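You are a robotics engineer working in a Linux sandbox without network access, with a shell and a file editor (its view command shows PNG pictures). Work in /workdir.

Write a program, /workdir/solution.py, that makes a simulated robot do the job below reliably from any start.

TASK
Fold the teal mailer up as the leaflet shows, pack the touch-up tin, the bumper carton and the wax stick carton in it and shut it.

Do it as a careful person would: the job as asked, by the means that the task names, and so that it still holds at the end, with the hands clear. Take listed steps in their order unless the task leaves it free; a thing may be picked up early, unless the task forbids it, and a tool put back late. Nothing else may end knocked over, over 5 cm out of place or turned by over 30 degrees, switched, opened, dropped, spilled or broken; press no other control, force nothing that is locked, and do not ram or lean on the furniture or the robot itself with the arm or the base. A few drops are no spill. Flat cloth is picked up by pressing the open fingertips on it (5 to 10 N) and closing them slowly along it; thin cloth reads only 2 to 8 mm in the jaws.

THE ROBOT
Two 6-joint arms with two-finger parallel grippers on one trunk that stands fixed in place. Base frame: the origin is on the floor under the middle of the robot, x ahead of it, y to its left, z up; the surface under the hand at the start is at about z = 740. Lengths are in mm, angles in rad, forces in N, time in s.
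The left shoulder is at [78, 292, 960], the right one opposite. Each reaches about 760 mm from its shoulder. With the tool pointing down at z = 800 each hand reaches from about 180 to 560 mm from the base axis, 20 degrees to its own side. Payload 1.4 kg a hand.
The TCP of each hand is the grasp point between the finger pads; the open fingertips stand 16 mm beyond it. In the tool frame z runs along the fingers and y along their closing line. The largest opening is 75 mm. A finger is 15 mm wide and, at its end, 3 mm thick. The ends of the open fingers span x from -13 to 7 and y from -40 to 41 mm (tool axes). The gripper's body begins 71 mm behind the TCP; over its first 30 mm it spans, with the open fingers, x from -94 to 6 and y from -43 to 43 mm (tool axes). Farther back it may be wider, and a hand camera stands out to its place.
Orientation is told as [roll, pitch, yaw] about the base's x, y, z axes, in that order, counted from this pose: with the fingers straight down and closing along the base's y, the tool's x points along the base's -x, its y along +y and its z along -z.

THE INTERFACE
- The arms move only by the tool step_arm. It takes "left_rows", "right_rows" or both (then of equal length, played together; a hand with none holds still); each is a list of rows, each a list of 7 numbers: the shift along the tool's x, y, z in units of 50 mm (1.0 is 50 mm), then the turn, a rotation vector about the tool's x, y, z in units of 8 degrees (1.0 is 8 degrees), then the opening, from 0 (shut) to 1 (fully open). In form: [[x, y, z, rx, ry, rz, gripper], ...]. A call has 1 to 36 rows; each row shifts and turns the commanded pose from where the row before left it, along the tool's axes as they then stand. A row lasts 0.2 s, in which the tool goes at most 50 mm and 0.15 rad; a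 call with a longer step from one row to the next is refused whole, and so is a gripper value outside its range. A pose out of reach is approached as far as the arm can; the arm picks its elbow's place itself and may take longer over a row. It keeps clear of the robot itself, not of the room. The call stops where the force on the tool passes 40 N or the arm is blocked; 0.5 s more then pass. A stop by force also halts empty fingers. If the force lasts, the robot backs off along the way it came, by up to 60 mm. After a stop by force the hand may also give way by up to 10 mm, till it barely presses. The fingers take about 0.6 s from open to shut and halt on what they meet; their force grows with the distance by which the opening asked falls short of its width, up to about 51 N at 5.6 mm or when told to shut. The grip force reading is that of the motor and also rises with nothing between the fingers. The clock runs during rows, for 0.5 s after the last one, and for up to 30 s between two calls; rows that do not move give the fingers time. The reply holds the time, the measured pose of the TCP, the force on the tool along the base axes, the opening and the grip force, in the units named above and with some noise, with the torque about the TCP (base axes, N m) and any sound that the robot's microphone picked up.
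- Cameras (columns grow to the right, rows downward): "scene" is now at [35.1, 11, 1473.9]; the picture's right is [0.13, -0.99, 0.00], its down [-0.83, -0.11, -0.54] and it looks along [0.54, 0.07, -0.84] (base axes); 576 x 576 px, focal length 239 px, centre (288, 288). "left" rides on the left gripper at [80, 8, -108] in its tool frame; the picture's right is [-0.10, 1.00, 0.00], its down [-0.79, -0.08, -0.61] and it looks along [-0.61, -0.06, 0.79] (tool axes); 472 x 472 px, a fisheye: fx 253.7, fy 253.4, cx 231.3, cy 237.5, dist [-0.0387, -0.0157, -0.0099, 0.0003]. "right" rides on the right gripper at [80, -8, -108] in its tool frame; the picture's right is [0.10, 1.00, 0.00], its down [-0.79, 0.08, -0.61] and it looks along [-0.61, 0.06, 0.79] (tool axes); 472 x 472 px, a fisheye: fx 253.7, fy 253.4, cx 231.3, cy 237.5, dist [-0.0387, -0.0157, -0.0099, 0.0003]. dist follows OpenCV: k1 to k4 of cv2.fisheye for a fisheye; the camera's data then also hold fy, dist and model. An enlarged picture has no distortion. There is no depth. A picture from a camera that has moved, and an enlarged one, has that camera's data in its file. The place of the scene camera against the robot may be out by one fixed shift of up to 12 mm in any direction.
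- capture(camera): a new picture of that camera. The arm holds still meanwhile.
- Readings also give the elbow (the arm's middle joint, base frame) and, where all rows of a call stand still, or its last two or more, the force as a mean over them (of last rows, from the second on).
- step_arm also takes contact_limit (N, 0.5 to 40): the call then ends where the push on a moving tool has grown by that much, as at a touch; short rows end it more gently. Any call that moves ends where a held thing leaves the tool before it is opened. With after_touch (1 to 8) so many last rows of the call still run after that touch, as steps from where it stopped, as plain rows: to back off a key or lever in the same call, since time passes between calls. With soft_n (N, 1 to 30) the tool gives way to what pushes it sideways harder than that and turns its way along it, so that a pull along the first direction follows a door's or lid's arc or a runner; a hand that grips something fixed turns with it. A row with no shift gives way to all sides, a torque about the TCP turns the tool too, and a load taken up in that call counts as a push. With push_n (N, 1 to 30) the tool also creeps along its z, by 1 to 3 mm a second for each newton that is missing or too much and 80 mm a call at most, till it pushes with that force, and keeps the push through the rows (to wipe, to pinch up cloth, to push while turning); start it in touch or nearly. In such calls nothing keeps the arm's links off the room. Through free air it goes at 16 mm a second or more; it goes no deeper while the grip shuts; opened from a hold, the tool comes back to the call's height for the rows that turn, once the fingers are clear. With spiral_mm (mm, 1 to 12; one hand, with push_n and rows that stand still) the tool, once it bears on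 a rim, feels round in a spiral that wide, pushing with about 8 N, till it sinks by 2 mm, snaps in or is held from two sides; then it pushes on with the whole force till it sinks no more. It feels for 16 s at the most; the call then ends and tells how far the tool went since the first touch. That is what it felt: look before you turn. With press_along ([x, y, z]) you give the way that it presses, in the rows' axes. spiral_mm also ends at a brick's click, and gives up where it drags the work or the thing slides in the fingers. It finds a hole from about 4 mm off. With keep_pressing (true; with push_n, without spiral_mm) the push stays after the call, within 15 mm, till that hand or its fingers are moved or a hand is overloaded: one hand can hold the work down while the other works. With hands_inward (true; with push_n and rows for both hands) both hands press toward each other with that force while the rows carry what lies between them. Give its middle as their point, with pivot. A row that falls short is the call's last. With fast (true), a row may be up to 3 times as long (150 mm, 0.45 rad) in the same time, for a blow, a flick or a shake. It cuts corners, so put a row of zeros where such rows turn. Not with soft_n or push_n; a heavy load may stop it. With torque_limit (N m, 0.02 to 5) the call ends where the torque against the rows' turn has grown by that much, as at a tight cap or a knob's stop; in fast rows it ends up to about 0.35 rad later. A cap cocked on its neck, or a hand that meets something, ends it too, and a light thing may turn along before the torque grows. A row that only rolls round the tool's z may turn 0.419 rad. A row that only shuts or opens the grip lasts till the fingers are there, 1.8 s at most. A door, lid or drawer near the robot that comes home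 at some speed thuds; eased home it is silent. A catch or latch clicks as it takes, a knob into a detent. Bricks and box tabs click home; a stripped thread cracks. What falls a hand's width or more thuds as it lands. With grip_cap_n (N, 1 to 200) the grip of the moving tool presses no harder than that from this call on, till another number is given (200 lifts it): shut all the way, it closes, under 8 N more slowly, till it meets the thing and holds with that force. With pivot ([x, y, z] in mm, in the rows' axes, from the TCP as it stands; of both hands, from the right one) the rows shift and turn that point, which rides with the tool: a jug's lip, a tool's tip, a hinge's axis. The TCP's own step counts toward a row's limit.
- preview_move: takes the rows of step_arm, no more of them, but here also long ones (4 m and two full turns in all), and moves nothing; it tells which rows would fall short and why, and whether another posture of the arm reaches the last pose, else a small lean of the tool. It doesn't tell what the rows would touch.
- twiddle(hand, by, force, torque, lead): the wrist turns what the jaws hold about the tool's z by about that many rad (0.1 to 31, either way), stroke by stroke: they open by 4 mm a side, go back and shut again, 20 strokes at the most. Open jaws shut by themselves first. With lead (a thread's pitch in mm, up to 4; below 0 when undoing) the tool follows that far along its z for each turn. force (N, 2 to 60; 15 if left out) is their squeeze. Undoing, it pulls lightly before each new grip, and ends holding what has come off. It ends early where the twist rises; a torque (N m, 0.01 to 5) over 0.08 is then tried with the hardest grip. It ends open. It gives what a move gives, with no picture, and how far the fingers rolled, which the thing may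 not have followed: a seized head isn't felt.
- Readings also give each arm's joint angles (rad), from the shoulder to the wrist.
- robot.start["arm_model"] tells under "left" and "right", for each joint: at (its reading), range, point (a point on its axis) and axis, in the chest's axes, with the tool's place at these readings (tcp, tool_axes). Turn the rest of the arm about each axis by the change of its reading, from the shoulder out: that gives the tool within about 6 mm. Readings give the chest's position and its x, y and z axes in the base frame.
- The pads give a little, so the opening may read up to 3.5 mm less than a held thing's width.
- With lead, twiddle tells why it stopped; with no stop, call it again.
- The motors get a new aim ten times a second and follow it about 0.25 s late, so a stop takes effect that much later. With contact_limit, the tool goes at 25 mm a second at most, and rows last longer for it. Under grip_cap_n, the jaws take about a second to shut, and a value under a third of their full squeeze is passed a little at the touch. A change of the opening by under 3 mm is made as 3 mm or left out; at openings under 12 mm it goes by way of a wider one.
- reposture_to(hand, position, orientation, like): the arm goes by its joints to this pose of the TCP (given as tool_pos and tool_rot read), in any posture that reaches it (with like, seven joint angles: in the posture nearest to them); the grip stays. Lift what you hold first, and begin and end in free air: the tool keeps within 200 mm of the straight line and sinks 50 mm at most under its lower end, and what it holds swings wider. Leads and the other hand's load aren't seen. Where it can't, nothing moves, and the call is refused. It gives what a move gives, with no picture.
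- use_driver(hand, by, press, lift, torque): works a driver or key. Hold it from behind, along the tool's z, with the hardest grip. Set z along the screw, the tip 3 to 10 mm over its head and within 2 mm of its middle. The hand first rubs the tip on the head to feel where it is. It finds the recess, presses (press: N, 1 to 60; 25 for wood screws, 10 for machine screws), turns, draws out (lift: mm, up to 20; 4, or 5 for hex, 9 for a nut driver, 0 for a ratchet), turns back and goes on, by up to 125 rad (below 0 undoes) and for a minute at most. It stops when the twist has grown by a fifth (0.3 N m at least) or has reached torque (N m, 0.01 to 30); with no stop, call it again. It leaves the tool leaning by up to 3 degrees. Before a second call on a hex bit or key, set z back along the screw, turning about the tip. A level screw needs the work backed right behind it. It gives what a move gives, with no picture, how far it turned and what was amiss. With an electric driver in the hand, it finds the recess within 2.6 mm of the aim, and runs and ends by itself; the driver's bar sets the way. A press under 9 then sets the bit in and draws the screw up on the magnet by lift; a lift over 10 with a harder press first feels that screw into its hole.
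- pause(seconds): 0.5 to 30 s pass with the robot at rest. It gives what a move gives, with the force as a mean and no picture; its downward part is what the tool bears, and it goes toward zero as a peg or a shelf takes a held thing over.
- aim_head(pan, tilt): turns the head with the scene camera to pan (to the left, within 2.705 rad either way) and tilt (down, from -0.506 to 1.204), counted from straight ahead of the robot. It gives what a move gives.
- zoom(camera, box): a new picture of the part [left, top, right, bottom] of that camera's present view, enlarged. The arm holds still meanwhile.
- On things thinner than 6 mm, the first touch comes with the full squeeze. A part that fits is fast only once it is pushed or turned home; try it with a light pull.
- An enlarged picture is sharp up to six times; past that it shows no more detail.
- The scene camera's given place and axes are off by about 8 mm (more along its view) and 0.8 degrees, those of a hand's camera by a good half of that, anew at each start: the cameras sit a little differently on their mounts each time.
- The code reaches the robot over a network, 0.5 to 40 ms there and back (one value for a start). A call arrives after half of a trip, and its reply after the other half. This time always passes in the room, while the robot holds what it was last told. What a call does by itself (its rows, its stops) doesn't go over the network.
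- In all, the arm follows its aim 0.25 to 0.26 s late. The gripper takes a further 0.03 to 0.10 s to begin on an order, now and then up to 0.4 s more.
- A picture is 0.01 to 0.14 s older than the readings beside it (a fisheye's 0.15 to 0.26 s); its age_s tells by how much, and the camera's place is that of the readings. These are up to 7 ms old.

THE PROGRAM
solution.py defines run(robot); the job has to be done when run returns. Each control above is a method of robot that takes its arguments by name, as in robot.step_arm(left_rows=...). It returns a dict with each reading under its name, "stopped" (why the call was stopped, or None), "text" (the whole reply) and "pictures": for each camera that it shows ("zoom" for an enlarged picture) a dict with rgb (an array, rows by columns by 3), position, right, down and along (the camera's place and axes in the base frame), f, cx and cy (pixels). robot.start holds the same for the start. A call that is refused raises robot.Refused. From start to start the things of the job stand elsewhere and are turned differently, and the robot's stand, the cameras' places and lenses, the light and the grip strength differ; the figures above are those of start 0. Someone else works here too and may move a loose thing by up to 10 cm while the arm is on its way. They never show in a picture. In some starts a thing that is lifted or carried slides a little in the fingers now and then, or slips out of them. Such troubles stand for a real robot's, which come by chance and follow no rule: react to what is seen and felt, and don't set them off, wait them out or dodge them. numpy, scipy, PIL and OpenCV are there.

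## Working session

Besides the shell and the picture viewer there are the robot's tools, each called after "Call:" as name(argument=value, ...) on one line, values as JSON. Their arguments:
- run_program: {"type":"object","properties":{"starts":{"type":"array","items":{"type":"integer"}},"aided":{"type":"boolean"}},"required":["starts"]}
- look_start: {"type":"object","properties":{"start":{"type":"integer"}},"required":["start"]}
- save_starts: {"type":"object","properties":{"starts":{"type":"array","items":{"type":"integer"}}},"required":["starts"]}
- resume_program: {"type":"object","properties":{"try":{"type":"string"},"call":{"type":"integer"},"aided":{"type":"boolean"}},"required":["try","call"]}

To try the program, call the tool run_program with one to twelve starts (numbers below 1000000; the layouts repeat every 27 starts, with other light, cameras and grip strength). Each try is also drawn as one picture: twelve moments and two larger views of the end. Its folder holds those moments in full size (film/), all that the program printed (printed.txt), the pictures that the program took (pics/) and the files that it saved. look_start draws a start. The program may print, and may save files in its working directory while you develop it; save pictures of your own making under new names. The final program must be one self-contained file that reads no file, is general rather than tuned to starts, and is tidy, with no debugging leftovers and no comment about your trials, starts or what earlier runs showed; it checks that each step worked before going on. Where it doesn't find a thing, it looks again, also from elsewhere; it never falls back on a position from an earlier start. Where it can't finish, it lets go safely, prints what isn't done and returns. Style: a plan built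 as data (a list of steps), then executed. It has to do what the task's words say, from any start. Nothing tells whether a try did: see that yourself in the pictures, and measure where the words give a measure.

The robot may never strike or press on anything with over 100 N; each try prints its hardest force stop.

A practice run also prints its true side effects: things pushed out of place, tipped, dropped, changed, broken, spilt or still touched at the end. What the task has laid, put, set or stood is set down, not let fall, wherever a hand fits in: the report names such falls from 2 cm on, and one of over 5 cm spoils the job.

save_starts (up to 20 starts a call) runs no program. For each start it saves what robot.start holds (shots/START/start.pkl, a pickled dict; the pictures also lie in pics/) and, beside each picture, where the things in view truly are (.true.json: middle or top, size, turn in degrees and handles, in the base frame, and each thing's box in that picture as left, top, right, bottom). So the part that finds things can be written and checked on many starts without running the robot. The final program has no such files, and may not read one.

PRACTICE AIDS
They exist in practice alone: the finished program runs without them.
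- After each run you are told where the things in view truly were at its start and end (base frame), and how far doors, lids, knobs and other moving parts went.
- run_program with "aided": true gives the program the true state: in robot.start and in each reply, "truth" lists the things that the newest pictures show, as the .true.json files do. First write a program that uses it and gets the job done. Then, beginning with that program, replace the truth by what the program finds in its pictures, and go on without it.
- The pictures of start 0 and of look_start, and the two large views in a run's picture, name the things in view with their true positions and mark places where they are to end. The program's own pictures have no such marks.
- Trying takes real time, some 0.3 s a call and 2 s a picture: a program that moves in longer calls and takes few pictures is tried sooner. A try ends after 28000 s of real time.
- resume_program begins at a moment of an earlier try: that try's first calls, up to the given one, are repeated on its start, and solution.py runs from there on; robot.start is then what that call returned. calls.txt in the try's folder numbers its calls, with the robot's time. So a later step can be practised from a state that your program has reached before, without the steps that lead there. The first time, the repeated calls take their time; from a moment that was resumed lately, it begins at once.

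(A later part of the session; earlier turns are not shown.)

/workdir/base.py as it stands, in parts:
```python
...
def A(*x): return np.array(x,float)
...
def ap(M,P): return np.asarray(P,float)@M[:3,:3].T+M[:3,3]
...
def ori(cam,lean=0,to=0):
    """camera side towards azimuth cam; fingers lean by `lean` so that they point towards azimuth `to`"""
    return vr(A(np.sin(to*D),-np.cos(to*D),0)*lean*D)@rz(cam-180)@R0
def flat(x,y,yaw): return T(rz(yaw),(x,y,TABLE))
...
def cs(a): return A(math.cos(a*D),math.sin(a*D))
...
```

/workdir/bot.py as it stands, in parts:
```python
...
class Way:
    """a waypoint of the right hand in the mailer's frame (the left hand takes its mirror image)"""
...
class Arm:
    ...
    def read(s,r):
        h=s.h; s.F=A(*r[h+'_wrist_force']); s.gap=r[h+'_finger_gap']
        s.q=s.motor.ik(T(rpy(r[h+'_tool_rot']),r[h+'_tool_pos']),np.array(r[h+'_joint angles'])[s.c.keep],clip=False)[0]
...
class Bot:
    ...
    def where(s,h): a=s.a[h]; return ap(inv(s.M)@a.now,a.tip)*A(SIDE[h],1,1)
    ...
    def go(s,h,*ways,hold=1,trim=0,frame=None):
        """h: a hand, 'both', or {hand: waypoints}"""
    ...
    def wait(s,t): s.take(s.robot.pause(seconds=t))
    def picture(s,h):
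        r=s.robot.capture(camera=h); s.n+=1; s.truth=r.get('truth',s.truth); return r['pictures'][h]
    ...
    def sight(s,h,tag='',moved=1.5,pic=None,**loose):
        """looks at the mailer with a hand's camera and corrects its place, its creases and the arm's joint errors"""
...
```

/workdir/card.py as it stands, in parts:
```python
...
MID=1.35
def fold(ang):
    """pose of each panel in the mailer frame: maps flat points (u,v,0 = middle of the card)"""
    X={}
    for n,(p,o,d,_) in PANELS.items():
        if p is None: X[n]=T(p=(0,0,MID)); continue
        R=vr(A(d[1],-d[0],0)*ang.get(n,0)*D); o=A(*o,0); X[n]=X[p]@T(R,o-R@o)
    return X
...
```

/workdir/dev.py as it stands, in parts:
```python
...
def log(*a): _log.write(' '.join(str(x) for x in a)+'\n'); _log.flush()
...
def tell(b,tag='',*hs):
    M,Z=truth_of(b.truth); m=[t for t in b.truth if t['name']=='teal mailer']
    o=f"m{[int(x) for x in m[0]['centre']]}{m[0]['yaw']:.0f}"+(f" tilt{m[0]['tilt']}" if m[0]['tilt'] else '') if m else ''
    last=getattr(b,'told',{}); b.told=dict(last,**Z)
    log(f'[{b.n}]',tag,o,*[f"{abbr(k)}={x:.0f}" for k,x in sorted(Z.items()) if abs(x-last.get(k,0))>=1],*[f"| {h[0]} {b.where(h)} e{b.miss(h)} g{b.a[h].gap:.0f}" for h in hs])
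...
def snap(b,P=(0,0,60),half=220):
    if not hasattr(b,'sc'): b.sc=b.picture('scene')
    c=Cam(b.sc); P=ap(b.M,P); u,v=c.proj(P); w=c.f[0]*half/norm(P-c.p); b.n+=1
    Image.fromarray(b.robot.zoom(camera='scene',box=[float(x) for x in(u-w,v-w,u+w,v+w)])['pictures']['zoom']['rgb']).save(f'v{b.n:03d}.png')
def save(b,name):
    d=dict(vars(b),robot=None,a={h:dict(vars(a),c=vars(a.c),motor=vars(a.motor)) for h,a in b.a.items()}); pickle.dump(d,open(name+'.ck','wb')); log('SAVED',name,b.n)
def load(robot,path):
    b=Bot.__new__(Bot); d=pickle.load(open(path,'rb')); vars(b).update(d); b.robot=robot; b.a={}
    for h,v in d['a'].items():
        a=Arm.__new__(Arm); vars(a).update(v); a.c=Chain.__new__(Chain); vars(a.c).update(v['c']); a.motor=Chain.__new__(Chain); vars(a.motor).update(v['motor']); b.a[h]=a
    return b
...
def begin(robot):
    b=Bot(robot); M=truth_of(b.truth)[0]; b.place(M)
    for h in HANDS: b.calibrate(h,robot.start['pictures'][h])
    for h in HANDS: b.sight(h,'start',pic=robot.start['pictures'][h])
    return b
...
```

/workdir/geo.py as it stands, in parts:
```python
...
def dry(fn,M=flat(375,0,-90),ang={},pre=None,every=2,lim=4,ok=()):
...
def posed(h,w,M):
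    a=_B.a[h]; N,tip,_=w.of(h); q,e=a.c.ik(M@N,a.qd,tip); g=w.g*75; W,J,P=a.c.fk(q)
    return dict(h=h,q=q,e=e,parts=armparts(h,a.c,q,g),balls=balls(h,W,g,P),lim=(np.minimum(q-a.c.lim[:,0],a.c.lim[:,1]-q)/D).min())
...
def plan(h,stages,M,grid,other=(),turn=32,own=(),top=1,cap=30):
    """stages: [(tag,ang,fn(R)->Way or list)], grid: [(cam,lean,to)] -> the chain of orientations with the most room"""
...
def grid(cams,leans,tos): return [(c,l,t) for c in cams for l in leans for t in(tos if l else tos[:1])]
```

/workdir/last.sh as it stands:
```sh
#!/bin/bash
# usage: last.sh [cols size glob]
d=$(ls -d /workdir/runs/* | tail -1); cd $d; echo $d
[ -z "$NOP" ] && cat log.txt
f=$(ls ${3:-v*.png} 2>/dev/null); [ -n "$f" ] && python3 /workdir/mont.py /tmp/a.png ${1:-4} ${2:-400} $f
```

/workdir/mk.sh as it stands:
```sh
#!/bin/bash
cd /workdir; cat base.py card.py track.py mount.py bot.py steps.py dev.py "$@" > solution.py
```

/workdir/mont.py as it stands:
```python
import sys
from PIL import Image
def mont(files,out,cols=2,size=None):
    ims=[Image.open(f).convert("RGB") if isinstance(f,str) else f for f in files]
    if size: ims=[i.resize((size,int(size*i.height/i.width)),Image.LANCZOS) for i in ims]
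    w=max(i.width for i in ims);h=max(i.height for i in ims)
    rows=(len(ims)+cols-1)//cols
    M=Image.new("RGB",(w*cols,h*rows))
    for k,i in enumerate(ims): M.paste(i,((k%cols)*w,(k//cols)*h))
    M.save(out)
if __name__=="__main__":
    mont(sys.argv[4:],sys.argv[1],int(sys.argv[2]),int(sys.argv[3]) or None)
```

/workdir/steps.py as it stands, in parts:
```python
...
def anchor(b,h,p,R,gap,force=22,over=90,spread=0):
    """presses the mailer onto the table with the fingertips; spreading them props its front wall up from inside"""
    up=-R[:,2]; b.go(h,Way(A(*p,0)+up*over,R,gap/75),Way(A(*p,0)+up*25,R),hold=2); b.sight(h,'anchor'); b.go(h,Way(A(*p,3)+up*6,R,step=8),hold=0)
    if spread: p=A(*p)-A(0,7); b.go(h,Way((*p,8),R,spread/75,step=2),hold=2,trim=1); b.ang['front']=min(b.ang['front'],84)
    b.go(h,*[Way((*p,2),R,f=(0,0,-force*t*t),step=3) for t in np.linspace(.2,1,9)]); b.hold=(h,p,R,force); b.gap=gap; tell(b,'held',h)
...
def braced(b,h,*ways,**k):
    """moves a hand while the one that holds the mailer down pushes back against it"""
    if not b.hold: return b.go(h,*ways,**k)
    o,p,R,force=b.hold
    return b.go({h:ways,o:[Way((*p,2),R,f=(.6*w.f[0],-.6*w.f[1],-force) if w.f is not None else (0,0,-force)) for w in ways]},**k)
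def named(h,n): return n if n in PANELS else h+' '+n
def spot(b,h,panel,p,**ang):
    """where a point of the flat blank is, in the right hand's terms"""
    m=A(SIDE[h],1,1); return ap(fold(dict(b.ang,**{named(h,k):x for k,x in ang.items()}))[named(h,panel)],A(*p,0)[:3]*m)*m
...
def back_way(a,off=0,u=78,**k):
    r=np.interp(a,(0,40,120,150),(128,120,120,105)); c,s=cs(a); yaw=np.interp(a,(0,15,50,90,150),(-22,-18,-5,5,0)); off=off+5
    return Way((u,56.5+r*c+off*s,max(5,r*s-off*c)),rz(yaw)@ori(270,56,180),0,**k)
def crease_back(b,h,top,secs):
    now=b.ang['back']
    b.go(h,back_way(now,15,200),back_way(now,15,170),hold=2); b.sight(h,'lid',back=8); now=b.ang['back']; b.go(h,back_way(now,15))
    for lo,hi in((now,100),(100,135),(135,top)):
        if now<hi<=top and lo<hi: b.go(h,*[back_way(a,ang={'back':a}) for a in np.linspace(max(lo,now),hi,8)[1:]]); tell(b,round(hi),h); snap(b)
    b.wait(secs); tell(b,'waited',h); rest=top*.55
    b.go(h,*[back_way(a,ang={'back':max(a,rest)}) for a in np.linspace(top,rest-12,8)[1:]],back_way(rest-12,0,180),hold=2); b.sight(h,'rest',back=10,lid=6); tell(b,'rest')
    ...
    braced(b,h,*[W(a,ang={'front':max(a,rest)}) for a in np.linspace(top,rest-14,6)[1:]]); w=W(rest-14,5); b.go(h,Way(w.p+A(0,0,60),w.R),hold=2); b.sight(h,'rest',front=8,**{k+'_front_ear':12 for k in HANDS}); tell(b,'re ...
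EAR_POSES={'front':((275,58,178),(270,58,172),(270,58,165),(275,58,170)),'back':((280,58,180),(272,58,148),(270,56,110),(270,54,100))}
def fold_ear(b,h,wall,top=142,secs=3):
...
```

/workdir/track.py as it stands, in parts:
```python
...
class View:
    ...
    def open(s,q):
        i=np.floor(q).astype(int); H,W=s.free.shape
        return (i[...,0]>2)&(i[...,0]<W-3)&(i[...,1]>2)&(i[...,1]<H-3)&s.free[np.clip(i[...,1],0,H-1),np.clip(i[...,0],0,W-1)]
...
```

```bash
cd /workdir; python3 - <<'E'
s=open('steps.py').read()
i=s.index('def crease_back'); j=s.index('EAR_POSES')
s=s[:i]+'''def press_wall(b,h,wall,u,R,goal=165):
    """presses a wall that lies folded over the base down hard, so that its crease sets at a right angle"""
    sv=1 if wall=='back' else -1
    def W(a,f): c,s=cs(a); return Way((u,sv*(56.4+57*c+4.5*s),57*s-4.5*c),R,0,(0,0,-f))
    def reached(): p=b.where(h); return math.atan2(p[2]-MID-3,sv*p[1]-56.4)/D
    b.go(h,*[W(a,f) for a,f in zip(np.linspace(141,150,12),np.linspace(3,23,12))],hold=10); tell(b,f'{reached():.0f}',h)
    for f in(25.5,26.5,28,30):
        b.go(h,W(152,f),hold=12); b.picture(h); tell(b,f'{f} {reached():.0f} {b.a[h].F}',h)
        if reached()>goal: break
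    b.wait(3); b.ang.update({f'{k} {wall} ear':-42 for k in HANDS}); b.go(h,*[W(152,f*t) for t in(.8,.6,.4,.2)],W(145,0))
def crease_back(b,h):
    """a shut finger bends the back wall over by the lid, then slides down onto the wall and presses it"""
    def W(a,r,u,R,**k): c,s=cs(a); return Way((u,56.5+r*c+5*s,r*s-5*c),R,0,step=12,**k)
    over=((114,115,78,ori(295,45,195)),(131,100,62,ori(305,30,215)),(138,78,48,ori(310,15,235)),(141,57,40,ori(310,12,235)))
    now=b.ang['back']
    b.go(h,back_way(now,15,200),back_way(now,15,170),hold=2); b.sight(h,'lid',back=8); now=b.ang['back']; b.go(h,back_way(now,15))
    b.go(h,*[back_way(a,ang={'back':a}) for a in np.linspace(now,100,6)[1:]]); tell(b,100,h)
    for x in over: b.go(h,W(*x,ang={'back':x[0]}),hold=0); b.picture(h); tell(b,x[0],h)
    press_wall(b,h,'back',40,over[-1][-1]); snap(b)
    b.go(h,*[W(*x,ang={'back':x[0]}) for x in over[::-1]],back_way(100,ang={'back':96}),back_way(84),back_way(84,0,180),hold=2); b.sight(h,'rest',back=10,lid=6,**{k+'_back_ear':12 for k in HANDS}); tell(b,'rest')
def crease_front(b,h,u=-20):
    """a shut finger takes the lifted front wall by its edge, bends it over and presses it down until its crease has set"""
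    def W(a,off=0,f=0,**k):
        c,s=cs(a); C,S=cs(max(a,90)); off+=4.5; R=ori(350,np.interp(a,(60,140),(7,22)),np.interp(a,(60,140),(90,125)))
        return Way((u,-56.4-69*c+12*C-off*S,max(69*s-12*S-off*C,4)),R,0,(0,f*s,f*c),**k)
    w=W(b.ang['front'],8); b.go(h,Way(w.p+A(0,0,90),w.R,0),Way(w.p+A(0,0,30),w.R),hold=2); b.sight(h,'front',front=8); now=b.ang['front']
    b.go(h,W(now,8,step=8),W(now))
    for lo,hi in((now,90),(90,140)):
        if lo<hi: braced(b,h,*[W(a,f=3,step=10,ang={'front':a}) for a in np.linspace(lo,hi,8)[1:]]); tell(b,hi,h)
    press_wall(b,h,'front',u,W(140).R)
    braced(b,h,*[W(a,ang={'front':max(a,96)}) for a in np.linspace(145,82,6)[1:]]); w=W(82,5); b.go(h,Way(w.p+A(0,0,60),w.R),hold=2); b.sight(h,'rest',front=8,**{k+'_front_ear':12 for k in HANDS}); tell(b,'rest')
'''+s[j:]
s=s.replace("if spread: p=A(*p)-A(0,7); b.go(h,Way((*p,8),R,spread/75,step=2),hold=2,trim=1); b.ang['front']=min(b.ang['front'],84)","if spread: b.go(h,Way((*p,8),R,spread/75,step=2),hold=2,trim=1); b.ang.update({k:min(b.ang[k],85) for k in('front','back')})")
open('steps.py','w').write(s)
E
cat > plan.py <<'E'
SWAP=Way((230,-30,190),ori(300,30,180))
def swap(b): b.go('both',SWAP)
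def hand(b,h,w): b.go(h,w)
PLAN=[
 ('drag1',[(drag,flat(328,0,-90))]),
 ('wing',[(anchor,'left',(105,186),ori(270,15,90),50),(lift,'right',('wing',),(152.5,186),20,50),(let_go,)]),
 ('raise',[(anchor,'left',(60,0),ori(0,38,115),0),(raise_back,'right',108),(let_go,)]),
 ('drag2',[(drag,flat(408,0,-90),{'left':(-205,0),'right':(205,0)})]),
 ('back',[(anchor,'left',(210,0),ori(270),50),(crease_back,'right'),(let_go,)]),
 ('frontlift',[(park,'right'),(anchor,'left',(55,-5),ori(0,34,180),0,25,130),(lift,'right',('front',),(75,-125.3),24,55,1),(let_go,150)]),
 ('front',[(anchor,'left',(174,2),ori(0,35,180),44,26,110),(crease_front,'right'),(let_go,)]),
 ('rightears',[(swap,),(anchor,'left',(50,0),ori(0,26,180),30,22,90,75),(fold_ear,'right','back'),(fold_ear,'right','front'),(let_go,)]),
 ('leftears',[(swap,),(anchor,'right',(50,0),ori(0,26,180),30,22,90,75),(fold_ear,'left','back'),(fold_ear,'left','front')]),
]
E
cat > e26.py <<'E'
def main(robot):
    b=load(robot,FROM) if FROM else begin(robot); on=not FROM
    for name,calls in PLAN:
        if on:
            log('==',name)
            for f,*a in calls: f(b,*a)
            save(b,name)
            if name==UPTO: break
        on=on or FROM.endswith('/'+name+'.ck')
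E
cat > go.sh <<'E'
#!/bin/bash
# usage: go.sh FROMSTEP|- UPTO [run-prefix] : builds solution.py to go on after step FROMSTEP, prints try and call
cd /workdir; f=""
if [ "$1" != "-" ]; then f=$(ls /workdir/runs/$3*/$1.ck | tail -1); d=$(dirname $f); echo $(basename $d) $(grep "SAVED $1 " $d/log.txt); fi
cat base.py card.py track.py mount.py bot.py steps.py plan.py dev.py e26.py > solution.py; echo "FROM='$f'; UPTO='$2'" >> solution.py
E
chmod +x go.sh; ./go.sh - front
cat > d8.py <<'E'
from geo import *
an={'back':58,'right wing':32}
def pre(b): anchor(b,'left',(210,0),ori(270),50); b.go('right',Way((230,0,190),ori(300,30,180)))
dry(lambda b:crease_back(b,'right'),flat(402,0,-90),an,pre,ok=('outer','top','inner','back','lid'),lim=5)
E
python3 d8.py
```

```text
see lid r:far=631
100 r:far=631 r:f+0/rw=-3 r:f+1/rw=-0 r:f+2/rw=4 r:f-0/rw=-1 r:f-1/rw=5
114 r:f+0/rw=3 r:f-0/rw=3
see rest r:f+0/rw=-2 r:f-0/rw=-3
```

Call:
run_program(starts=[0], aided=true)

```text
start 0: the program ran to its end; ended at 162 s after 98 calls; force stops 0; side effects: kit box flap is still touched; picture: runs/065_start0/film.png
truly, at the start (base frame, mm): teal mailer middle [440.0, 57.0, 741.0], turned -71.0 degrees; touch-up tin middle [645.0, 437.0, 751.0], turned 155.0 degrees; teal mailer inside top [444.0, 58.0, 743.0], turned -71.0 degrees; bumper carton middle [640.0, -152.0, 750.0], turned 142.0 degrees; wax stick carton middle [466.0, -243.0, 749.0], turned 179.0 degrees; teal mailer right front ear middle [397.0, -91.0, 741.0], turned to -0.0 degrees (shut 90.0, open 0.0); teal mailer front wall middle [355.0, 26.0, 741.0], turned to 0.0 degrees (shut 90.0, open 0.0); teal mailer left front ear middle [314.0, 145.0, 741.0], turned to -0.0 degrees (shut 90.0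, open 0.0); teal mailer right outer wall middle [486.0, -74.0, 741.0], turned to -0.0 degrees (shut 90.0, open 0.0); teal mailer right wall top middle [498.0, -109.0, 741.0], turned to 0.0 degrees (shut 90.0, open 0.0); teal mailer left wall top middle [382.0, 222.0, 741.0], turned to 0.0 degrees (shut 90.0, open 0.0); teal mailer left outer wall middle [394.0, 187.0, 741.0], turned to -0.0 degrees (shut 90.0, open 0.0); teal mailer left inner wall middle [369.0, 258.0, 741.0], turned to 0.0 degrees (shut 90.0, open 0.0); teal mailer right inner wall middle [511.0, -144.0, 741.0], turned to 0.0 degrees (shut 90.0, open 0.0); teal mailer left back ear middle [483.0, 204.0, 741.0], turned to 0.0 degrees (shut 90.0, open 0.0); teal mailer right back ear middle [566.0, -32.0, 741.0], turned to 0.0 degrees (shut 90.0, open 0.0)
truly, at the end (base frame, mm): teal mailer middle [389.0, -9.0, 741.0], turned -94.0 degrees; teal mailer inside top [393.0, -9.0, 743.0], turned -94.0 degrees; bumper carton middle [640.0, -152.0, 750.0], turned 142.0 degrees; wax stick carton middle [489.0, -249.0, 749.0], turned 177.0 degrees; teal mailer left outer wall middle [399.0, 129.0, 742.0], turned to 0.0 degrees (shut 90.0, open 0.0); teal mailer left back ear middle [461.0, 111.0, 774.0], turned to -12.6 degrees (shut 90.0, open 0.0); teal mailer left wall top middle [402.0, 167.0, 742.0], turned to -0.0 degrees (shut 90.0, open 0.0); teal mailer back wall middle [446.0, -13.0, 776.0], turned to 88.4 degrees (shut 90.0, open 0.0); teal mailer left front ear middle [309.0, 123.0, 742.0], turned to 0.9 degrees (shut 90.0, open 0.0); teal mailer left lid wing middle [457.0, 104.0, 865.0], turned to 0.0 degrees (shut 90.0, open 0.0); teal mailer left inner wall middle [405.0, 204.0, 742.0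], turned to 0.2 degrees (shut 90.0, open 0.0); teal mailer front wall middle [298.0, -2.0, 742.0], turned to 0.0 degrees (shut 90.0, open 0.0); teal mailer lid middle [448.0, -13.0, 865.0], turned to 0.6 degrees (shut 90.0, open 0.0); teal mailer right lid wing middle [426.0, -125.0, 866.0], turned to 33.2 degrees (shut 90.0, open 0.0); teal mailer right inner wall middle [373.0, -221.0, 742.0], turned to 0.2 degrees (shut 90.0, open 0.0); teal mailer tuck flap middle [450.0, -13.0, 951.0], turned to 0.1 degrees (shut 90.0, open 0.0)
truly, parts that move: teal mailer right front ear turns from 90 (shut) to 0 (open) degrees: -0 at the start, -0 to 0.1 on the way, 0 at the end; teal mailer front wall turns from 90 (shut) to 0 (open) degrees: 0 at the start, 0 to 0.1 on the way, 0 at the end; teal mailer left front ear turns from 90 (shut) to 0 (open) degrees: -0 at the start, -0 to 0.9 on the way, 0.9 at the end; teal mailer right outer wall turns from 90 (shut) to 0 (open) degrees: -0 at the start, -0 to 0.1 on the way, 0.1 at the end; teal mailer right wall top turns from 90 (shut) to 0 (open) degrees: 0 at the start, -0.2 to 0.3 on the way, -0.1 at the end; teal mailer left wall top turns from 90 (shut) to 0 (open) degrees: 0 at the start, -0.3 to 0.1 on the way, -0 at the end; teal mailer left outer wall turns from 90 (shut) to 0 (open) degrees: -0 at the start, -0.3 to 0.1 on the way, 0 at the end; teal mailer left inner wall turns from 90 (shut) to 0 (open) degrees: 0 at the start, 0 to 0.3 on the way, 0.2 at the end
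```

```bash
cd /workdir; ./last.sh 6 300 | cut -c1-170
```

```text
/workdir/runs/065_start0
mount left [  77.2    7.  -106.9] 0.53 0.9
mount right [  77.1   -7.1 -105.4] 0.52 0.4
[0] see l start 303 1.01 [7.1 2.  1.6]
[0] see r start 302 1.0 [ 0.6  0.9 -0.1]
== drag1
UNREACH right 31 [29.5 74.5 29.  75.4 88.7  2. ]
[2] see l drag 255 0.96 [-1.1 -1.4  0.1]
[3] see r drag 194 0.97 [ 2.1  1.  -1.1]
[6] see l dragged 203 0.92 [-4.3 -3.5 -0.9]
[7] see r dragged 200 0.92 [ 7.5 -4.2 -0.2]
[7] dragged m[354, 10, 741]-81 | l [113.3  -6.    3.2] e[-1.   0.5  2. ] g0 | r [123.2 -38.5   2.2] e[-1.4  8.7  0.4] g0
[9] see l dragged 206 0.9 [ 0.4 -0.6 -0.5]
[10] see r dragged 201 0.93 [ 3.3 -0.6 -0.2]
[10] dragged m[337, 3, 742]-87 | l [105.9  -8.5   3.2] e[-6.  -2.7  1.7] g0 | r [121.4 -46.8   2. ] e[-2.4  5.6  0.3] g0
[12] see l dragged 191 0.9 [1.1 0.8 0.9]
[13] see r dragged 201 0.94 [ 1.7 -2.5 -0.1]
[13] dragged m[333, 2, 741]-89 | l [106.3  -9.4   3.1] e[ 0.3 -1.2  0.2] g0 | r [120.5 -48.3   1.9] e[-0.9  4.1  0.1] g0
SAVED drag1 14
== wing
[16] see l anchor 116 0.98 [-1.1 -3.  -0.3]
[18] held m[333, 2, 742]-89 | l [104.  184.7  -1. ] e[-1.  -1.3 -3. ] g50
UNREACH right 4 [17.  67.5 29.  77.8 80.7 18.4]
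[21] see r lift 127 0.99 [-5.5 -1.6  1.5]
[21] bend -0 m[333, 2, 742]-89
[23] in m[333, 2, 742]-89 | r [143.9 187.8  -0.1] e[-8.6  1.8  0.9] g75
[26] 17 m[333, 2, 742]-89 rw=20 | r [141.9 188.7  22.6] e[-8.1  2.8  4.4] g75
[28] 33 m[333, 2, 742]-89 rw=39 | r [133.  188.7  39.4] e[-9.7  2.9  5.4] g69
UNREACH right 3 [18.8 72.7 29.  73.1 80.8 20.4]
[30] 50 m[333, 2, 742]-89 rw=51 | r [124.8 188.6  48. ] e[-6.3  2.9  1. ] g60
UNREACH right 3 [16.5 74.4 29.  73.5 80.7 18. ]
[34] see r lift 135 0.99 [-0.6  0.1 -0.2]
[34] bend 26 m[333, 2, 742]-89 rw=25
UNREACH right 3 [15.2 66.5 29.  79.1 80.7 16.9]
SAVED wing 36
== raise
[38] see l anchor 253 0.95 [-0.2  4.4 -2.8]
[40] held m[336, 0, 741]-89 | l [60.7 -5.5 -3.1] e[ 0.7 -5.5 -5.1] g0
[42] see r wing 197 0.9 [-3.2 -4.3  0.8]
[43] under m[336, 0, 741]-89 rw=27 | r [114.  184.8   7.8] e[ 0.8 -1.2 -1.9] g40
[44] 30 m[337, 0, 741]-89 back=22 lid=8 rw=44 | r [109.  162.4  71.6] e[-0.9 -1.4 -3. ] g40
[45] 108 m[337, 0, 741]-89 back=96 lid=6 rw=63 | r [112.2   5.3 116.9] e[ 2.2 -1.9 -4.6] g40
[48] see r rest 190 0.67 [-0.1  1.2  0.2]
[48] rest m[337, 0, 741]-89 back=47 lid=1 rw=34
SAVED raise 49
== drag2
[51] see l drag 237 0.93 [-0.7 -5.6  2. ]
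[52] see r drag 263 0.96 [-0.7  1.4  0.7]
[55] see l dragged 204 0.95 [ 0.4 16.9  1.1]
[56] see r dragged 226 0.95 [-2.6 -0.6  1.1]
[56] dragged m[392, -2, 742]-90 | l [206.1   1.8   3.4] e[ -2.1 -10.6   0.3] g0 | r [206.7   0.8   3.4] e[  3.3 -13.1   0.3] g0
[58] see l dragged 199 0.94 [ 1.2 11.1  0.1]
[59] see r dragged 224 0.95 [-1.3  1.7  0.3]
[59] dragged m[398, -2, 742]-90 | l [205.5   2.6   3.6] e[ -2.8 -10.3   1.4] g0 | r [206.4   1.9   3.5] e[  2.2 -11.8   1.2] g0
[61] see l dragged 202 0.95 [ 1.1 10.4  0. ]
[62] see r dragged 224 0.95 [-1.3  2.4 -0.1]
[62] dragged m[399, -1, 742]-90 | l [205.5   2.7   3.6] e[ -2.  -10.4   1.6] g0 | r [206.4   1.9   3.7] e[  2.4 -12.3   1.7] g0
SAVED drag2 63
== back
[65] see l anchor 173 0.98 [-1.5  0.  -0.1]
[67] held m[399, -1, 741]-90 | l [208.1  -3.4   1.5] e[-1.9 -3.4 -0.5] g50
[69] see r lid 237 0.92 [ 2.5 -0.4 -1.6]
[71] 100 m[399, -1, 742]-90 back=96 lid=3 | r [ 80.7  44.5 120.1] e[2.7 3.9 1.1] g0
[73] 114 m[399, -1, 742]-90 back=107 | r [ 75.2  22.6 108.4] e[-2.8  8.3  1.3] g0
[75] 131 m[399, -1, 742]-90 back=123 | r [55.2  4.9 80.6] e[-6.8 10.2  1.8] g0
[77] 138 m[399, -1, 741]-90 back=134 | r [45.9  0.4 60.8] e[-2.1 -1.5  4.9] g0
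[79] 141 m[399, -1, 741]-90 lid=1 | r [40.8 16.  46.5] e[0.8 0.7 6.8] g0
[80] 144 m[399, -1, 741]-90 back=141 lbe=-9 rbe=-9 | r [40.3 31.3 22.4] e[  0.3  22.  -10. ] g0
[82] 25.5 148 [ 5.9  0.8 18.8] m[399, -1, 741]-90 back=144 lbe=-16 rbe=-16 | r [40.4 30.3 20.5] e[  0.4  22.1 -10.2] g0
[84] 26.5 150 [ 4.1  1.1 17.3] m[399, -1, 741]-90 back=146 lbe=-21 rbe=-21 | r [40.4 29.7 19.5] e[  0.4  21.5 -11.2] g0
[86] 28 152 [ 3.6  1.2 17.9] m[399, -1, 741]-90 back=147 lbe=-24 rbe=-24 | r [40.5 29.2 18.8] e[  0.5  21.  -11.9] g0
[88] 30 154 [ 0.1 -0.5 21.8] m[399, -1, 741]-90 back=148 lbe=-28 rbe=-28 | r [40.4 28.8 18. ] e[  0.4  20.6 -12.7] g0
[94] see r rest 115 0.51 [-2.2  4.6  0.3] lbe:-52/-13 rbe:-7/-13
[94] rest m[389, -1, 742]-92 lbe=-13 rbe=-13
SAVED back 95
== frontlift
[98] see l anchor 57 0.24 [0. 0. 0.] lbe:-52/-13 back:98/88 lid:-10/1
TROUBLE lost sight of the mailer
```

```bash
cd /workdir; python3 - <<'E'
s=open('steps.py').read()
s=s.replace("def W(a,f): c,s=cs(a); return Way((u,sv*(56.4+57*c+4.5*s),57*s-4.5*c),R,0,(0,0,-f))","def W(a,f): c,s=cs(a); return Way((u,sv*(56.4+57*c+4.5*s),57*s-4.5*c),R,0,(0,-sv*min(.6*f,4),-f))")
s=s.replace("def W(a,r,u,R,**k): c,s=cs(a); return Way((u,56.5+r*c+5*s,r*s-5*c),R,0,step=12,**k)","def W(a,r,u,R,f=0,**k): c,s=cs(a); return Way((u,56.5+r*c+5*s,r*s-5*c),R,0,(0,-s*f,c*f),step=12,**k)")
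s=s.replace("(138,78,48,ori(310,15,235)),(141,57,40,ori(310,12,235)))","(139,80,48,ori(310,18,240)),(142,60,40,ori(310,18,245)))")
s=s.replace("for x in over: b.go(h,W(*x,ang={'back':x[0]}),hold=0)","for x in over: b.go(h,W(*x,f=300/x[1],ang={'back':x[0]}),hold=0)")
s=s.replace("*[W(*x,ang={'back':x[0]}) for x in over[::-1]]","*[W(x[0]-5,*x[1:],ang={'back':x[0]-5}) for x in over[::-1]]")
s=s.replace("b.wait(3); b.ang.update({f'{k} {wall} ear':-42 for k in HANDS})","b.wait(3); b.ang.update({f'{k} {wall} ear':np.interp(reached(),(145,154,166),(0,-15,-41)) for k in HANDS})")
open('steps.py','w').write(s)
E
./go.sh drag2 leftears
```

```text
065_start0 SAVED drag2 63
```

Call:
resume_program(try="065_start0", call=63, aided=true)

```text
start 0: the program ran to its end; ended at 155 s after 31 calls; force stops 0; side effects: none; picture: runs/066_start0/film.png
truly, at the start (base frame, mm): teal mailer middle [440.0, 57.0, 741.0], turned -71.0 degrees; touch-up tin middle [645.0, 437.0, 751.0], turned 155.0 degrees; teal mailer inside top [444.0, 58.0, 743.0], turned -71.0 degrees; bumper carton middle [640.0, -152.0, 750.0], turned 142.0 degrees; wax stick carton middle [466.0, -243.0, 749.0], turned 179.0 degrees; teal mailer right front ear middle [397.0, -91.0, 741.0], turned to -0.0 degrees (shut 90.0, open 0.0); teal mailer front wall middle [355.0, 26.0, 741.0], turned to 0.0 degrees (shut 90.0, open 0.0); teal mailer left front ear middle [314.0, 145.0, 741.0], turned to -0.0 degrees (shut 90.0, open 0.0); teal mailer right outer wall middle [486.0, -74.0, 741.0], turned to -0.0 degrees (shut 90.0, open 0.0); teal mailer right wall top middle [498.0, -109.0, 741.0], turned to 0.0 degrees (shut 90.0, open 0.0); teal mailer left wall top middle [382.0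, 222.0, 741.0], turned to 0.0 degrees (shut 90.0, open 0.0); teal mailer left outer wall middle [394.0, 187.0, 741.0], turned to -0.0 degrees (shut 90.0, open 0.0); teal mailer left inner wall middle [369.0, 258.0, 741.0], turned to 0.0 degrees (shut 90.0, open 0.0); teal mailer right inner wall middle [511.0, -144.0, 741.0], turned to 0.0 degrees (shut 90.0, open 0.0); teal mailer left back ear middle [483.0, 204.0, 741.0], turned to 0.0 degrees (shut 90.0, open 0.0); teal mailer right back ear middle [566.0, -32.0, 741.0], turned to 0.0 degrees (shut 90.0, open 0.0)
truly, at the end (base frame, mm): teal mailer middle [398.0, -17.0, 741.0], turned -92.0 degrees; teal mailer inside top [402.0, -17.0, 743.0], turned -92.0 degrees; bumper carton middle [640.0, -152.0, 750.0], turned 142.0 degrees; wax stick carton middle [489.0, -249.0, 749.0], turned 177.0 degrees; teal mailer left outer wall middle [403.0, 121.0, 742.0], turned to 0.0 degrees (shut 90.0, open 0.0); teal mailer left back ear middle [472.0, 98.0, 777.0], turned to -44.1 degrees (shut 90.0, open 0.0); teal mailer left wall top middle [405.0, 159.0, 742.0], turned to -0.0 degrees (shut 90.0, open 0.0); teal mailer left front ear middle [313.0, 111.0, 742.0], turned to 1.2 degrees (shut 90.0, open 0.0); teal mailer left lid wing middle [442.0, 99.0, 864.0], turned to 0.3 degrees (shut 90.0, open 0.0); teal mailer back wall middle [450.0, -19.0, 776.0], turned to 98.0 degrees (shut 90.0, open 0.0); teal mailer left inner wall middle [406.0, 196.0, 742.0], turned to 0.2 degrees (shut 90.0, open 0.0); teal mailer front wall middle [308.0, -14.0, 742.0], turned to 0.0 degrees (shut 90.0, open 0.0); teal mailer lid middle [437.0, -19.0, 864.0], turned to 0.3 degrees (shut 90.0, open 0.0); teal mailer right lid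 wing middle [420.0, -132.0, 862.0], turned to 31.0 degrees (shut 90.0, open 0.0); teal mailer tuck flap middle [425.0, -18.0, 949.0], turned to 0.1 degrees (shut 90.0, open 0.0); teal mailer right inner wall middle [390.0, -230.0, 742.0], turned to 0.1 degrees (shut 90.0, open 0.0)
truly, parts that move: teal mailer right front ear turns from 90 (shut) to 0 (open) degrees: -0 at the start, -0 to 0.1 on the way, 0 at the end; teal mailer front wall turns from 90 (shut) to 0 (open) degrees: 0 at the start, 0 to 0.1 on the way, 0 at the end; teal mailer left front ear turns from 90 (shut) to 0 (open) degrees: -0 at the start, -0 to 1.4 on the way, 1.2 at the end; teal mailer right outer wall turns from 90 (shut) to 0 (open) degrees: -0 at the start, -0 to 0.1 on the way, 0.1 at the end; teal mailer right wall top turns from 90 (shut) to 0 (open) degrees: 0 at the start, -0.2 to 0.3 on the way, -0.1 at the end; teal mailer left wall top turns from 90 (shut) to 0 (open) degrees: 0 at the start, -0.3 to 0.1 on the way, -0 at the end; teal mailer left outer wall turns from 90 (shut) to 0 (open) degrees: -0 at the start, -0.4 to 0.7 on the way, 0 at the end; teal mailer left inner wall turns from 90 (shut) to 0 (open) degrees: 0 at the start, 0 to 0.3 on the way, 0.2 at the end
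```

```bash
cd /workdir; ./last.sh 6 300 | cut -c1-170
```

```text
/workdir/runs/066_start0
== back
[65] see l anchor 174 0.98 [-1.5  0.3 -0.3]
[67] held m[399, -1, 741]-90 | l [208.2  -3.7   1.1] e[-1.8 -3.7 -0.9] g50
[69] see r lid 243 0.91 [ 2.6 -0.2 -1.7]
[71] 100 m[399, -1, 742]-90 back=96 lfe=1 lid=3 | r [ 80.4  44.3 120.2] e[2.4 3.7 1.2] g0
[73] 114 m[399, -1, 742]-90 back=112 | r [ 76.6  11.9 107. ] e[-1.4 -2.4 -0.1] g0
[75] 131 m[399, -1, 741]-90 back=132 | r [ 61.7 -12.6  76.4] e[-0.3 -7.3 -2.4] g0
[77] 139 m[399, -1, 741]-90 back=138 lbe=-2 lid=7 rbe=-2 | r [ 53.7 -14.1  62.8] e[  5.7 -13.5   6.5] g0
[79] 142 m[399, -1, 741]-90 back=140 lbe=-6 lid=8 rbe=-6 | r [49.6 -8.8 54. ] e[  9.6 -21.1  13.1] g0
[80] 155 m[399, -1, 741]-90 back=151 lbe=-37 lid=11 rbe=-37 | r [ 49.  -15.2  37. ] e[  9.  -24.5   4.6] g0
[82] 25.5 165 [ 1.4  0.1 16.9] m[399, -1, 741]-90 back=162 lbe=-74 lid=3 rbe=-74 | r [ 49.4 -19.9  25.5] e[  9.4 -28.1  -5.3] g0
[84] 26.5 165 [ 4.9  1.4 18.5] m[399, -1, 741]-90 lbe=-78 rbe=-78 rw=31 | r [ 49.3 -20.2  24.5] e[  9.3 -28.4  -6.3] g0
UNREACH right 4 [ -3.9  56.8  63.3  69.9  33.2 -10.3]
[90] see r rest 219 0.96 [-3.   4.7  1.7]
[90] rest m[397, -1, 742]-91 lbe=-44 rbe=-44
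SAVED back 91
== frontlift
[94] see l anchor 81 0.4 [0. 0. 0.] back:100/98
TROUBLE lost sight of the mailer
```

```bash
cd /workdir; cat > d9.py <<'E'
from geo import *
M=flat(400,0,-90)
o=posed('left',Way((210,0,2),ori(270),50/75),M)
def st(a,w,r=40):
    an={'back':a,'right wing':w,'right back ear':-42}
    return (f'{a}/{w}',an,lambda R:Way(ap(fold(an)['right wing'],(92.4+r,186,MID+4)),R,0))
G=grid(range(270,391,20),(15,30,45,58),range(80,181,20))
plan('right',[st(98,33),st(88,20),st(76,10),st(86,-25)],M,G,[o],own=('wing',),top=3,turn=1)
E
python3 d9.py
```

```text
98/33:(390, 58, 100) 21 f+1/rw; 88/20:(390, 58, 100) 27 f-1/rw; 76/10:(390, 58, 100) 30 cap; 86/-25:(390, 58, 100) 26 f-0/lid;
98/33:(270, 58, 100) 21 f-1/rw; 88/20:(270, 58, 100) 27 f+1/rw; 76/10:(270, 58, 100) 30 cap; 86/-25:(270, 58, 100) 25 f+1/rw;
98/33:(370, 58, 100) 21 f-1/rw; 88/20:(370, 58, 100) 27 f-1/rw; 76/10:(370, 58, 100) 30 cap; 86/-25:(370, 58, 100) 23 f-1/lid;
```

```bash
cd /workdir; python3 - <<'E'
s=open('steps.py').read()
s=s.replace("b.go(h,W(*x,f=300/x[1],ang={'back':x[0]}),hold=0)","b.go(h,W(*x,f=2*(x[1]>90),ang={'back':x[0]}),hold=0)")
s=s.replace("def crease_front(","""def push_wing(b,h,r,**goal):
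    \"\"\"pushes the lid back by one of its wings\"\"\"
    R=ori(350,48,112); now={k:b.ang[named(h,k)] for k in goal}
    def W(t,off=0,out=0,**k):
        ang={c:now[c]+(x-now[c])*t for c,x in goal.items()}
        return Way(spot(b,h,'wing',(92.4+r,186,MID+4+off),**ang)+A(out,0,0),R,0,ang=ang if t else None,**k)
    b.go(h,W(0,25,70),W(0,22),hold=2); b.sight(h,'wing',back=4,lid=3,wing=6); now={k:b.ang[named(h,k)] for k in goal}
    b.go(h,W(0,4),*[W(t,step=8) for t in(.25,.5,.75,1)],hold=5); b.picture(h); tell(b,'pushed',h)
    b.go(h,W(.5,step=10),W(0,15),hold=2); b.ang.update({named(h,k):x*.7+now[k]*.3 for k,x in goal.items()}); b.sight(h,'rest',back=8,lid=5,wing=12); tell(b,'rest')
def lean_lid(b,h): push_wing(b,h,25,back=72,wing=20)
def crease_front(""")
open('steps.py','w').write(s)
s=open('plan.py').read()
s=s.replace("(crease_back,'right'),(let_go,)]),","(crease_back,'right')]),\n ('lean',[(lean_lid,'right'),(let_go,)]),")
open('plan.py','w').write(s)
E
./go.sh drag2 leftears 065
```

```text
065_start0 SAVED drag2 63
```

Call:
resume_program(try="065_start0", call=63, aided=true)

```text
start 0: the program ran to its end; ended at 264 s after 106 calls; force stops 0; side effects: kit box is still touched; picture: runs/067_start0/film.png
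truly, at the start (base frame, mm): teal mailer middle [440.0, 57.0, 741.0], turned -71.0 degrees; touch-up tin middle [645.0, 437.0, 751.0], turned 155.0 degrees; teal mailer inside top [444.0, 58.0, 743.0], turned -71.0 degrees; bumper carton middle [640.0, -152.0, 750.0], turned 142.0 degrees; wax stick carton middle [466.0, -243.0, 749.0], turned 179.0 degrees; teal mailer right front ear middle [397.0, -91.0, 741.0], turned to -0.0 degrees (shut 90.0, open 0.0); teal mailer front wall middle [355.0, 26.0, 741.0], turned to 0.0 degrees (shut 90.0, open 0.0); teal mailer left front ear middle [314.0, 145.0, 741.0], turned to -0.0 degrees (shut 90.0, open 0.0); teal mailer right outer wall middle [486.0, -74.0, 741.0], turned to -0.0 degrees (shut 90.0, open 0.0); teal mailer right wall top middle [498.0, -109.0, 741.0], turned to 0.0 degrees (shut 90.0, open 0.0); teal mailer left wall top middle [382.0, 222.0, 741.0], turned to 0.0 degrees (shut 90.0, open 0.0); teal mailer left outer wall middle [394.0, 187.0, 741.0], turned to -0.0 degrees (shut 90.0, open 0.0); teal mailer left inner wall middle [369.0, 258.0, 741.0], turned to 0.0 degrees (shut 90.0, open 0.0); teal mailer right inner wall middle [511.0, -144.0, 741.0], turned to 0.0 degrees (shut 90.0, open 0.0); teal mailer left back ear middle [483.0, 204.0, 741.0], turned to 0.0 degrees (shut 90.0, open 0.0); teal mailer right back ear middle [566.0, -32.0, 741.0], turned to 0.0 degrees (shut 90.0, open 0.0)
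truly, at the end (base frame, mm): teal mailer middle [421.0, 9.0, 741.0], turned -75.0 degrees; teal mailer inside top [425.0, 10.0, 743.0], turned -75.0 degrees; bumper carton middle [640.0, -152.0, 750.0], turned 142.0 degrees; wax stick carton middle [554.0, -251.0, 749.0], turned 152.0 degrees; teal mailer right front ear middle [369.0, -135.0, 747.0], turned to 0.1 degrees (shut 90.0, open 0.0); teal mailer left outer wall middle [385.0, 142.0, 741.0], turned to 0.0 degrees (shut 90.0, open 0.0); teal mailer front wall middle [334.0, -15.0, 747.0], turned to 8.9 degrees (shut 90.0, open 0.0); teal mailer back wall middle [480.0, 26.0, 776.0], turned to 82.6 degrees (shut 90.0, open 0.0); teal mailer left back ear middle [464.0, 145.0, 772.0], turned to -40.8 degrees (shut 90.0, open 0.0); teal mailer left front ear middle [302.0, 106.0, 747.0], turned to 0.8 degrees (shut 90.0, open 0.0); teal mailer left wall top middle [375.0, 179.0, 742.0], turned to -0.1 degrees (shut 90.0, open 0.0); teal mailer right outer wall middle [458.0, -124.0, 742.0], turned to 0.5 degrees (shut 90.0, open 0.0); teal mailer left lid wing middle [461.0, 142.0, 864.0], turned to 0.0 degrees (shut 90.0, open 0.0); teal mailer lid middle [492.0, 29.0, 864.0], turned to -0.8 degrees (shut 90.0, open 0.0); teal mailer left inner wall middle [365.0, 215.0, 742.0], turned to 0.1 degrees (shut 90.0, open 0.0); teal mailer right wall top middle [468.0, -160.0, 742.0], turned to 0.5 degrees (shut 90.0, open 0.0)
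truly, parts that move: teal mailer right front ear turns from 90 (shut) to 0 (open) degrees: -0 at the start, -0 to 0.1 on the way, 0.1 at the end; teal mailer front wall turns from 90 (shut) to 0 (open) degrees: 0 at the start, 0 to 27.2 on the way, 8.9 at the end; teal mailer left front ear turns from 90 (shut) to 0 (open) degrees: -0 at the start, -0 to 0.9 on the way, 0.8 at the end; teal mailer right outer wall turns from 90 (shut) to 0 (open) degrees: -0 at the start, -0.1 to 0.7 on the way, 0.5 at the end; teal mailer right wall top turns from 90 (shut) to 0 (open) degrees: 0 at the start, -0.2 to 0.6 on the way, 0.5 at the end; teal mailer left wall top turns from 90 (shut) to 0 (open) degrees: 0 at the start, -0.2 to 1.3 on the way, -0.1 at the end; teal mailer left outer wall turns from 90 (shut) to 0 (open) degrees: -0 at the start, -3.5 to 0.2 on the way, 0 at the end; teal mailer left inner wall turns from 90 (shut) to 0 (open) degrees: 0 at the start, 0 to 2.1 on the way, 0.1 at the end
```

```bash
cd /workdir; ./last.sh 6 300 | cut -c1-170
```

```text
/workdir/runs/067_start0
== back
[65] see l anchor 173 0.97 [-1.5  0.2 -0.3]
[67] held m[399, -1, 741]-90 | l [208.2  -3.1   1.3] e[-1.8 -3.1 -0.7] g50
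[69] see r lid 238 0.92 [ 2.8 -0.5 -1.6]
[71] 100 m[399, -1, 742]-90 back=96 lid=3 | r [ 80.6  45.3 119.8] e[2.6 4.7 0.7] g0
[73] 114 m[399, -1, 742]-90 back=112 | r [ 75.7  14.  107.9] e[-2.3 -0.3  0.9] g0
[75] 131 m[399, -1, 741]-90 back=129 | r [59.4 -6.2 77.7] e[-2.6 -0.9 -1. ] g0
[77] 139 m[399, -1, 741]-90 back=134 | r [47.3 -1.9 62.4] e[-0.7 -1.3  6.2] g0
[79] 142 m[399, -1, 741]-90 lid=1 | r [40.8 14.  46.5] e[0.8 1.7 5.6] g0
[80] 152 m[399, -1, 741]-90 back=149 lbe=-28 rbe=-28 | r [40.3  6.2 31.1] e[ 0.3 -3.1 -1.3] g0
[82] 25.5 157 [ 2.   0.3 17.4] m[399, -1, 741]-90 back=154 lbe=-46 rbe=-46 | r [40.7  3.6 26.3] e[ 0.7 -4.6 -4.4] g0
[84] 26.5 165 [ 1.6  0.1 16.8] m[399, -1, 741]-90 back=162 lbe=-75 rbe=-75 | r [40.8  0.4 19.1] e[  0.8  -7.8 -11.7] g0
UNREACH right 4 [ -3.9  56.9  63.2  70.   33.2 -10.3]
[90] see r rest 212 0.95 [-3.1  6.2  1.4]
[90] rest m[396, -1, 742]-91 lbe=-42 rbe=-42
SAVED back 90
== lean
[92] see r wing 263 0.95 [ 1.7  0.4 -3.4]
[94] pushed m[396, -1, 746]-91 back=74 li=2 lo=-4 lt=1 lid=-1 rw=23 | r [112.7  81.2 126.8] e[-1.4 -2.  -2. ] g0
[96] see r rest 300 0.95 [-0.  -0.3 -0.6]
[96] rest m[396, -1, 742]-91 li=0 lo=-0 lt=-0 rw=26
SAVED lean 97
== frontlift
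[100] see l anchor 236 0.95 [ 5.5  3.3 -1.7]
[102] held m[397, -1, 741]-91 back=81 | l [61.9 -8.8 -3.7] e[ 6.9 -3.8 -5.7] g0
[105] see r lift 126 0.98 [5.2 0.3 0.3] lid:1/-2
[105] bend 2 m[397, -1, 741]-91
[107] in m[402, 0, 741]-87 front=1 | r [  81.2 -111.1   -2.6] e[ 6.2 14.2 -3.6] g75
[110] 19 m[403, 1, 741]-87 front=17 | r [  81.5 -107.8   17.5] e[ 6.5 13.7 -6.3] g75
[112] 37 m[405, 1, 741]-86 front=27 | r [  82.6 -100.5   33.3] e[ 7.6 10.8 -9.3] g67
[114] 55 m[405, 1, 741]-86 front=8 | r [ 65.6 -60.8  56.9] e[-9.4 35.1 -0.5] g58
[117] see r lift 138 0.93 [-12.1 -15.6  -0.4]
[117] bend 10 m[405, 1, 741]-86
[121] in m[409, 3, 741]-83 | r [  76.4 -114.8   10.7] e[1.4 9.7 1.7] g75
[124] 24 m[409, 3, 741]-83 front=22 | r [  76.9 -109.3   26.9] e[ 1.9 10.  -2.2] g75
[126] 40 m[411, 3, 741]-82 front=9 | r [ 79.8 -91.7  40.5] e[ 4.8 17.8 -4.3] g67
[129] see r lift 138 0.99 [-7.4 -9.3 -0.3]
[129] bend 10 m[411, 3, 741]-82
!! 133 stopped in row 9 (left hand): the arm was blocked (hand on the other arm); the commanded pose is now the measured one
[133] in m[415, 6, 741]-79 front=8 | r [  76.  -100.9   13.5] e[0. 0. 0.] g75
[136] 24 m[415, 6, 741]-79 | r [  79.5 -103.3   23.7] e[ 4.5 16.  -5.3] g74
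[139] see r lift 133 0.96 [-6.3 -8.8  0. ]
[139] bend 9 m[415, 6, 741]-79
[143] in m[421, 9, 741]-75 front=11 | r [  80.5 -110.6   13.3] e[ 5.5 14.1  5.9] g75
[146] 23 m[421, 9, 741]-75 front=10 | r [  85.2 -104.    25.1] e[10.2 15.7 -3.2] g75
[148] 39 m[421, 9, 741]-75 | r [ 64.5 -56.3  56. ] e[-10.5  53.6  11.5] g66
[151] see r lift 134 0.96 [ -6.9 -10.5   0.1]
[151] bend 12 m[421, 9, 741]-75
!! 155 stopped in row 9 (left hand): the arm was blocked (hand on the other arm); the commanded pose is now the measured one
[155] in m[421, 9, 741]-75 | r [ 83.8 -86.8  16.7] e[0. 0. 0.] g75
[158] 25 m[421, 9, 741]-75 | r [ 69.2 -58.7  49.9] e[-5.8 60.  19.6] g75
[161] see r lift 142 0.95 [ 0.1 -0.7  0. ]
[161] bend 12 m[421, 9, 741]-75
[165] in m[421, 9, 741]-75 | r [ 76.4 -98.9  17. ] e[ 1.4 25.4  6.3] g74
[168] 25 m[421, 9, 741]-75 | r [  78.7 -100.2   25.8] e[ 3.7 18.7 -4.2] g74
TROUBLE the edge would not come up
```

```bash
cd /workdir; grep -n "front" e1[3-9].py | cut -c1-260; for r in 042 043 044 045; do echo == $r; tail -8 runs/${r}_start0/solution.py | grep -n "anchor\|lift" | cut -c1-220; grep -v see runs/${r}_start0/log.txt | grep -A14 -m1 "bend" | cut -c1-140; done
```

```text
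e16.py:3:    anchor(b,'left',(174,2),ori(0,35,180),44,26,110); crease_front(b,'right',143,8); let_go(b); save(b,'c7')
e18.py:4:        b.go(h,Way((230,0,190),ori(300,30,180))); anchor(b,OTHER[h],(50,-3),ori(0,26,180),42); fold_ear(b,h,'back'); fold_ear(b,h,'front')
e19.py:6:    straighten(b,'left','back'); straighten(b,'left','front'); save(b,'c9'); roll_side(b,'left'); save(b,'c10')
== 042
7:    anchor(b,'left',(48,-2),ori(0,40,180),0,28,130); lift(b,'right','front',(80,-125.3),28,1); let_go(b,150); save(b,'c6')
8:    anchor(b,'left',(216,0),ori(270),62); crease_front(b,'right',143,10); let_go(b); save(b,'c7')
[108] bend 0 m[379, -11, 741]-93
[110] in m[382, -12, 741]-91 back=80 front=1 | r [  85.8 -115.6   -2.4] e[ 5.8  9.6 -1.4] g75
[112] 5 m[382, -12, 741]-91 front=6 | r [  86.  -114.8    4.6] e[ 6.  10.2  0.1] g75
[113] 9 m[383, -12, 741]-91 front=10 | r [  86.1 -114.1    8.9] e[ 6.1 10.2 -1. ] g75
[114] 14 m[383, -12, 741]-91 front=13 | r [  86.2 -113.6   12.6] e[ 6.2  9.6 -2.7] g75
[115] 19 m[383, -12, 741]-91 front=17 | r [  86.6 -112.2   17.3] e[ 6.6  9.4 -3.3] g75
[116] 23 m[383, -12, 741]-91 front=21 | r [  86.4 -110.7   22.2] e[ 6.4  9.  -3.5] g75
[120] bend 7 m[383, -12, 741]-91 front=6
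[122] in m[383, -12, 741]-90 | r [  75.9 -120.7   -3.8] e[-4.1  2.3 -2.8] g75
[124] 17 m[383, -12, 741]-90 front=16 | r [  76.3 -117.7    8.7] e[-3.7  2.7 -2.8] g75
[125] 28 m[384, -12, 741]-90 front=21 | r [  78.5 -116.9   20.3] e[-1.5 -1.5 -2.9] g75
[126] 39 m[384, -12, 741]-90 front=6 | r [  72.7 -103.    37.4] e[-7.3  5.4  3.6] g75
[127] 49 m[384, -12, 741]-90 | r [ 72.5 -93.7  45. ] e[-7.5  5.9  2. ] g75
[128] 60 m[384, -12, 741]-90 | r [ 73.  -81.8  53.2] e[-7.   7.4  2.8] g75
[132] bend 9 m[384, -12, 741]-90
== 043
7:    anchor(b,'left',(58,-5),ori(0,34,180),0,22,130); lift(b,'right','front',(80,-125.3),28,1); let_go(b,150); save(b,'c6')
8:    anchor(b,'left',(216,0),ori(270),62); crease_front(b,'right',143,10); let_go(b); save(b,'c7')
[108] bend 2 m[378, -5, 741]-91
[110] in m[383, -4, 741]-88 front=1 | r [  87.5 -111.8   -2.2] e[ 7.5 13.  -1.2] g75
[117] 23 m[384, -4, 741]-88 front=20 | r [  88.  -106.7   21.6] e[ 8.  12.6 -2.5] g75
[120] bend 7 m[384, -4, 741]-88 front=5
[122] in m[385, -4, 741]-87 | r [  77.3 -118.2   -3.3] e[-2.7  4.9 -2.3] g75
[129] 60 m[389, -5, 741]-85 front=55 | r [ 81.2 -84.9  47.6] e[ 1.2  4.3 -2.8] g75
[132] bend 27 m[389, -5, 741]-85 front=27
SAVED c6 134
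[137] held m[389, -5, 742]-85 | l [218.7  -1.3  -0.1] e[ 2.7 -1.3 -2.1] g61
[141] 90 m[417, -1, 750]-77 tilt3 front=54 lt=1 | r [ 35.4 -67.6  53.1] e[10.4 -6.7 -3.9] g0
[143] 143 m[440, 4, 741]-71 lt=-0 ro=2 | r [ 35.5 -38.3  30.6] e[ 10.5 -24.7  -7.3] g0
[145] waited m[441, 4, 741]-71 front=52 | r [ 35.9 -37.9  29.5] e[ 10.9 -24.4  -8.4] g0
TROUBLE lost sight of the mailer
== 044
3:    anchor(b,'left',(216,0),ori(270),50); ang('anchored')
5:    let_go(b); ang("free"); anchor(b,"left",(210,0),ori(270),50)
== 045
8:    anchor(b,'left',(174,2),ori(0,35,180),44,26,110); crease_front(b,'right',143,8); let_go(b); save(b,'c7')
```

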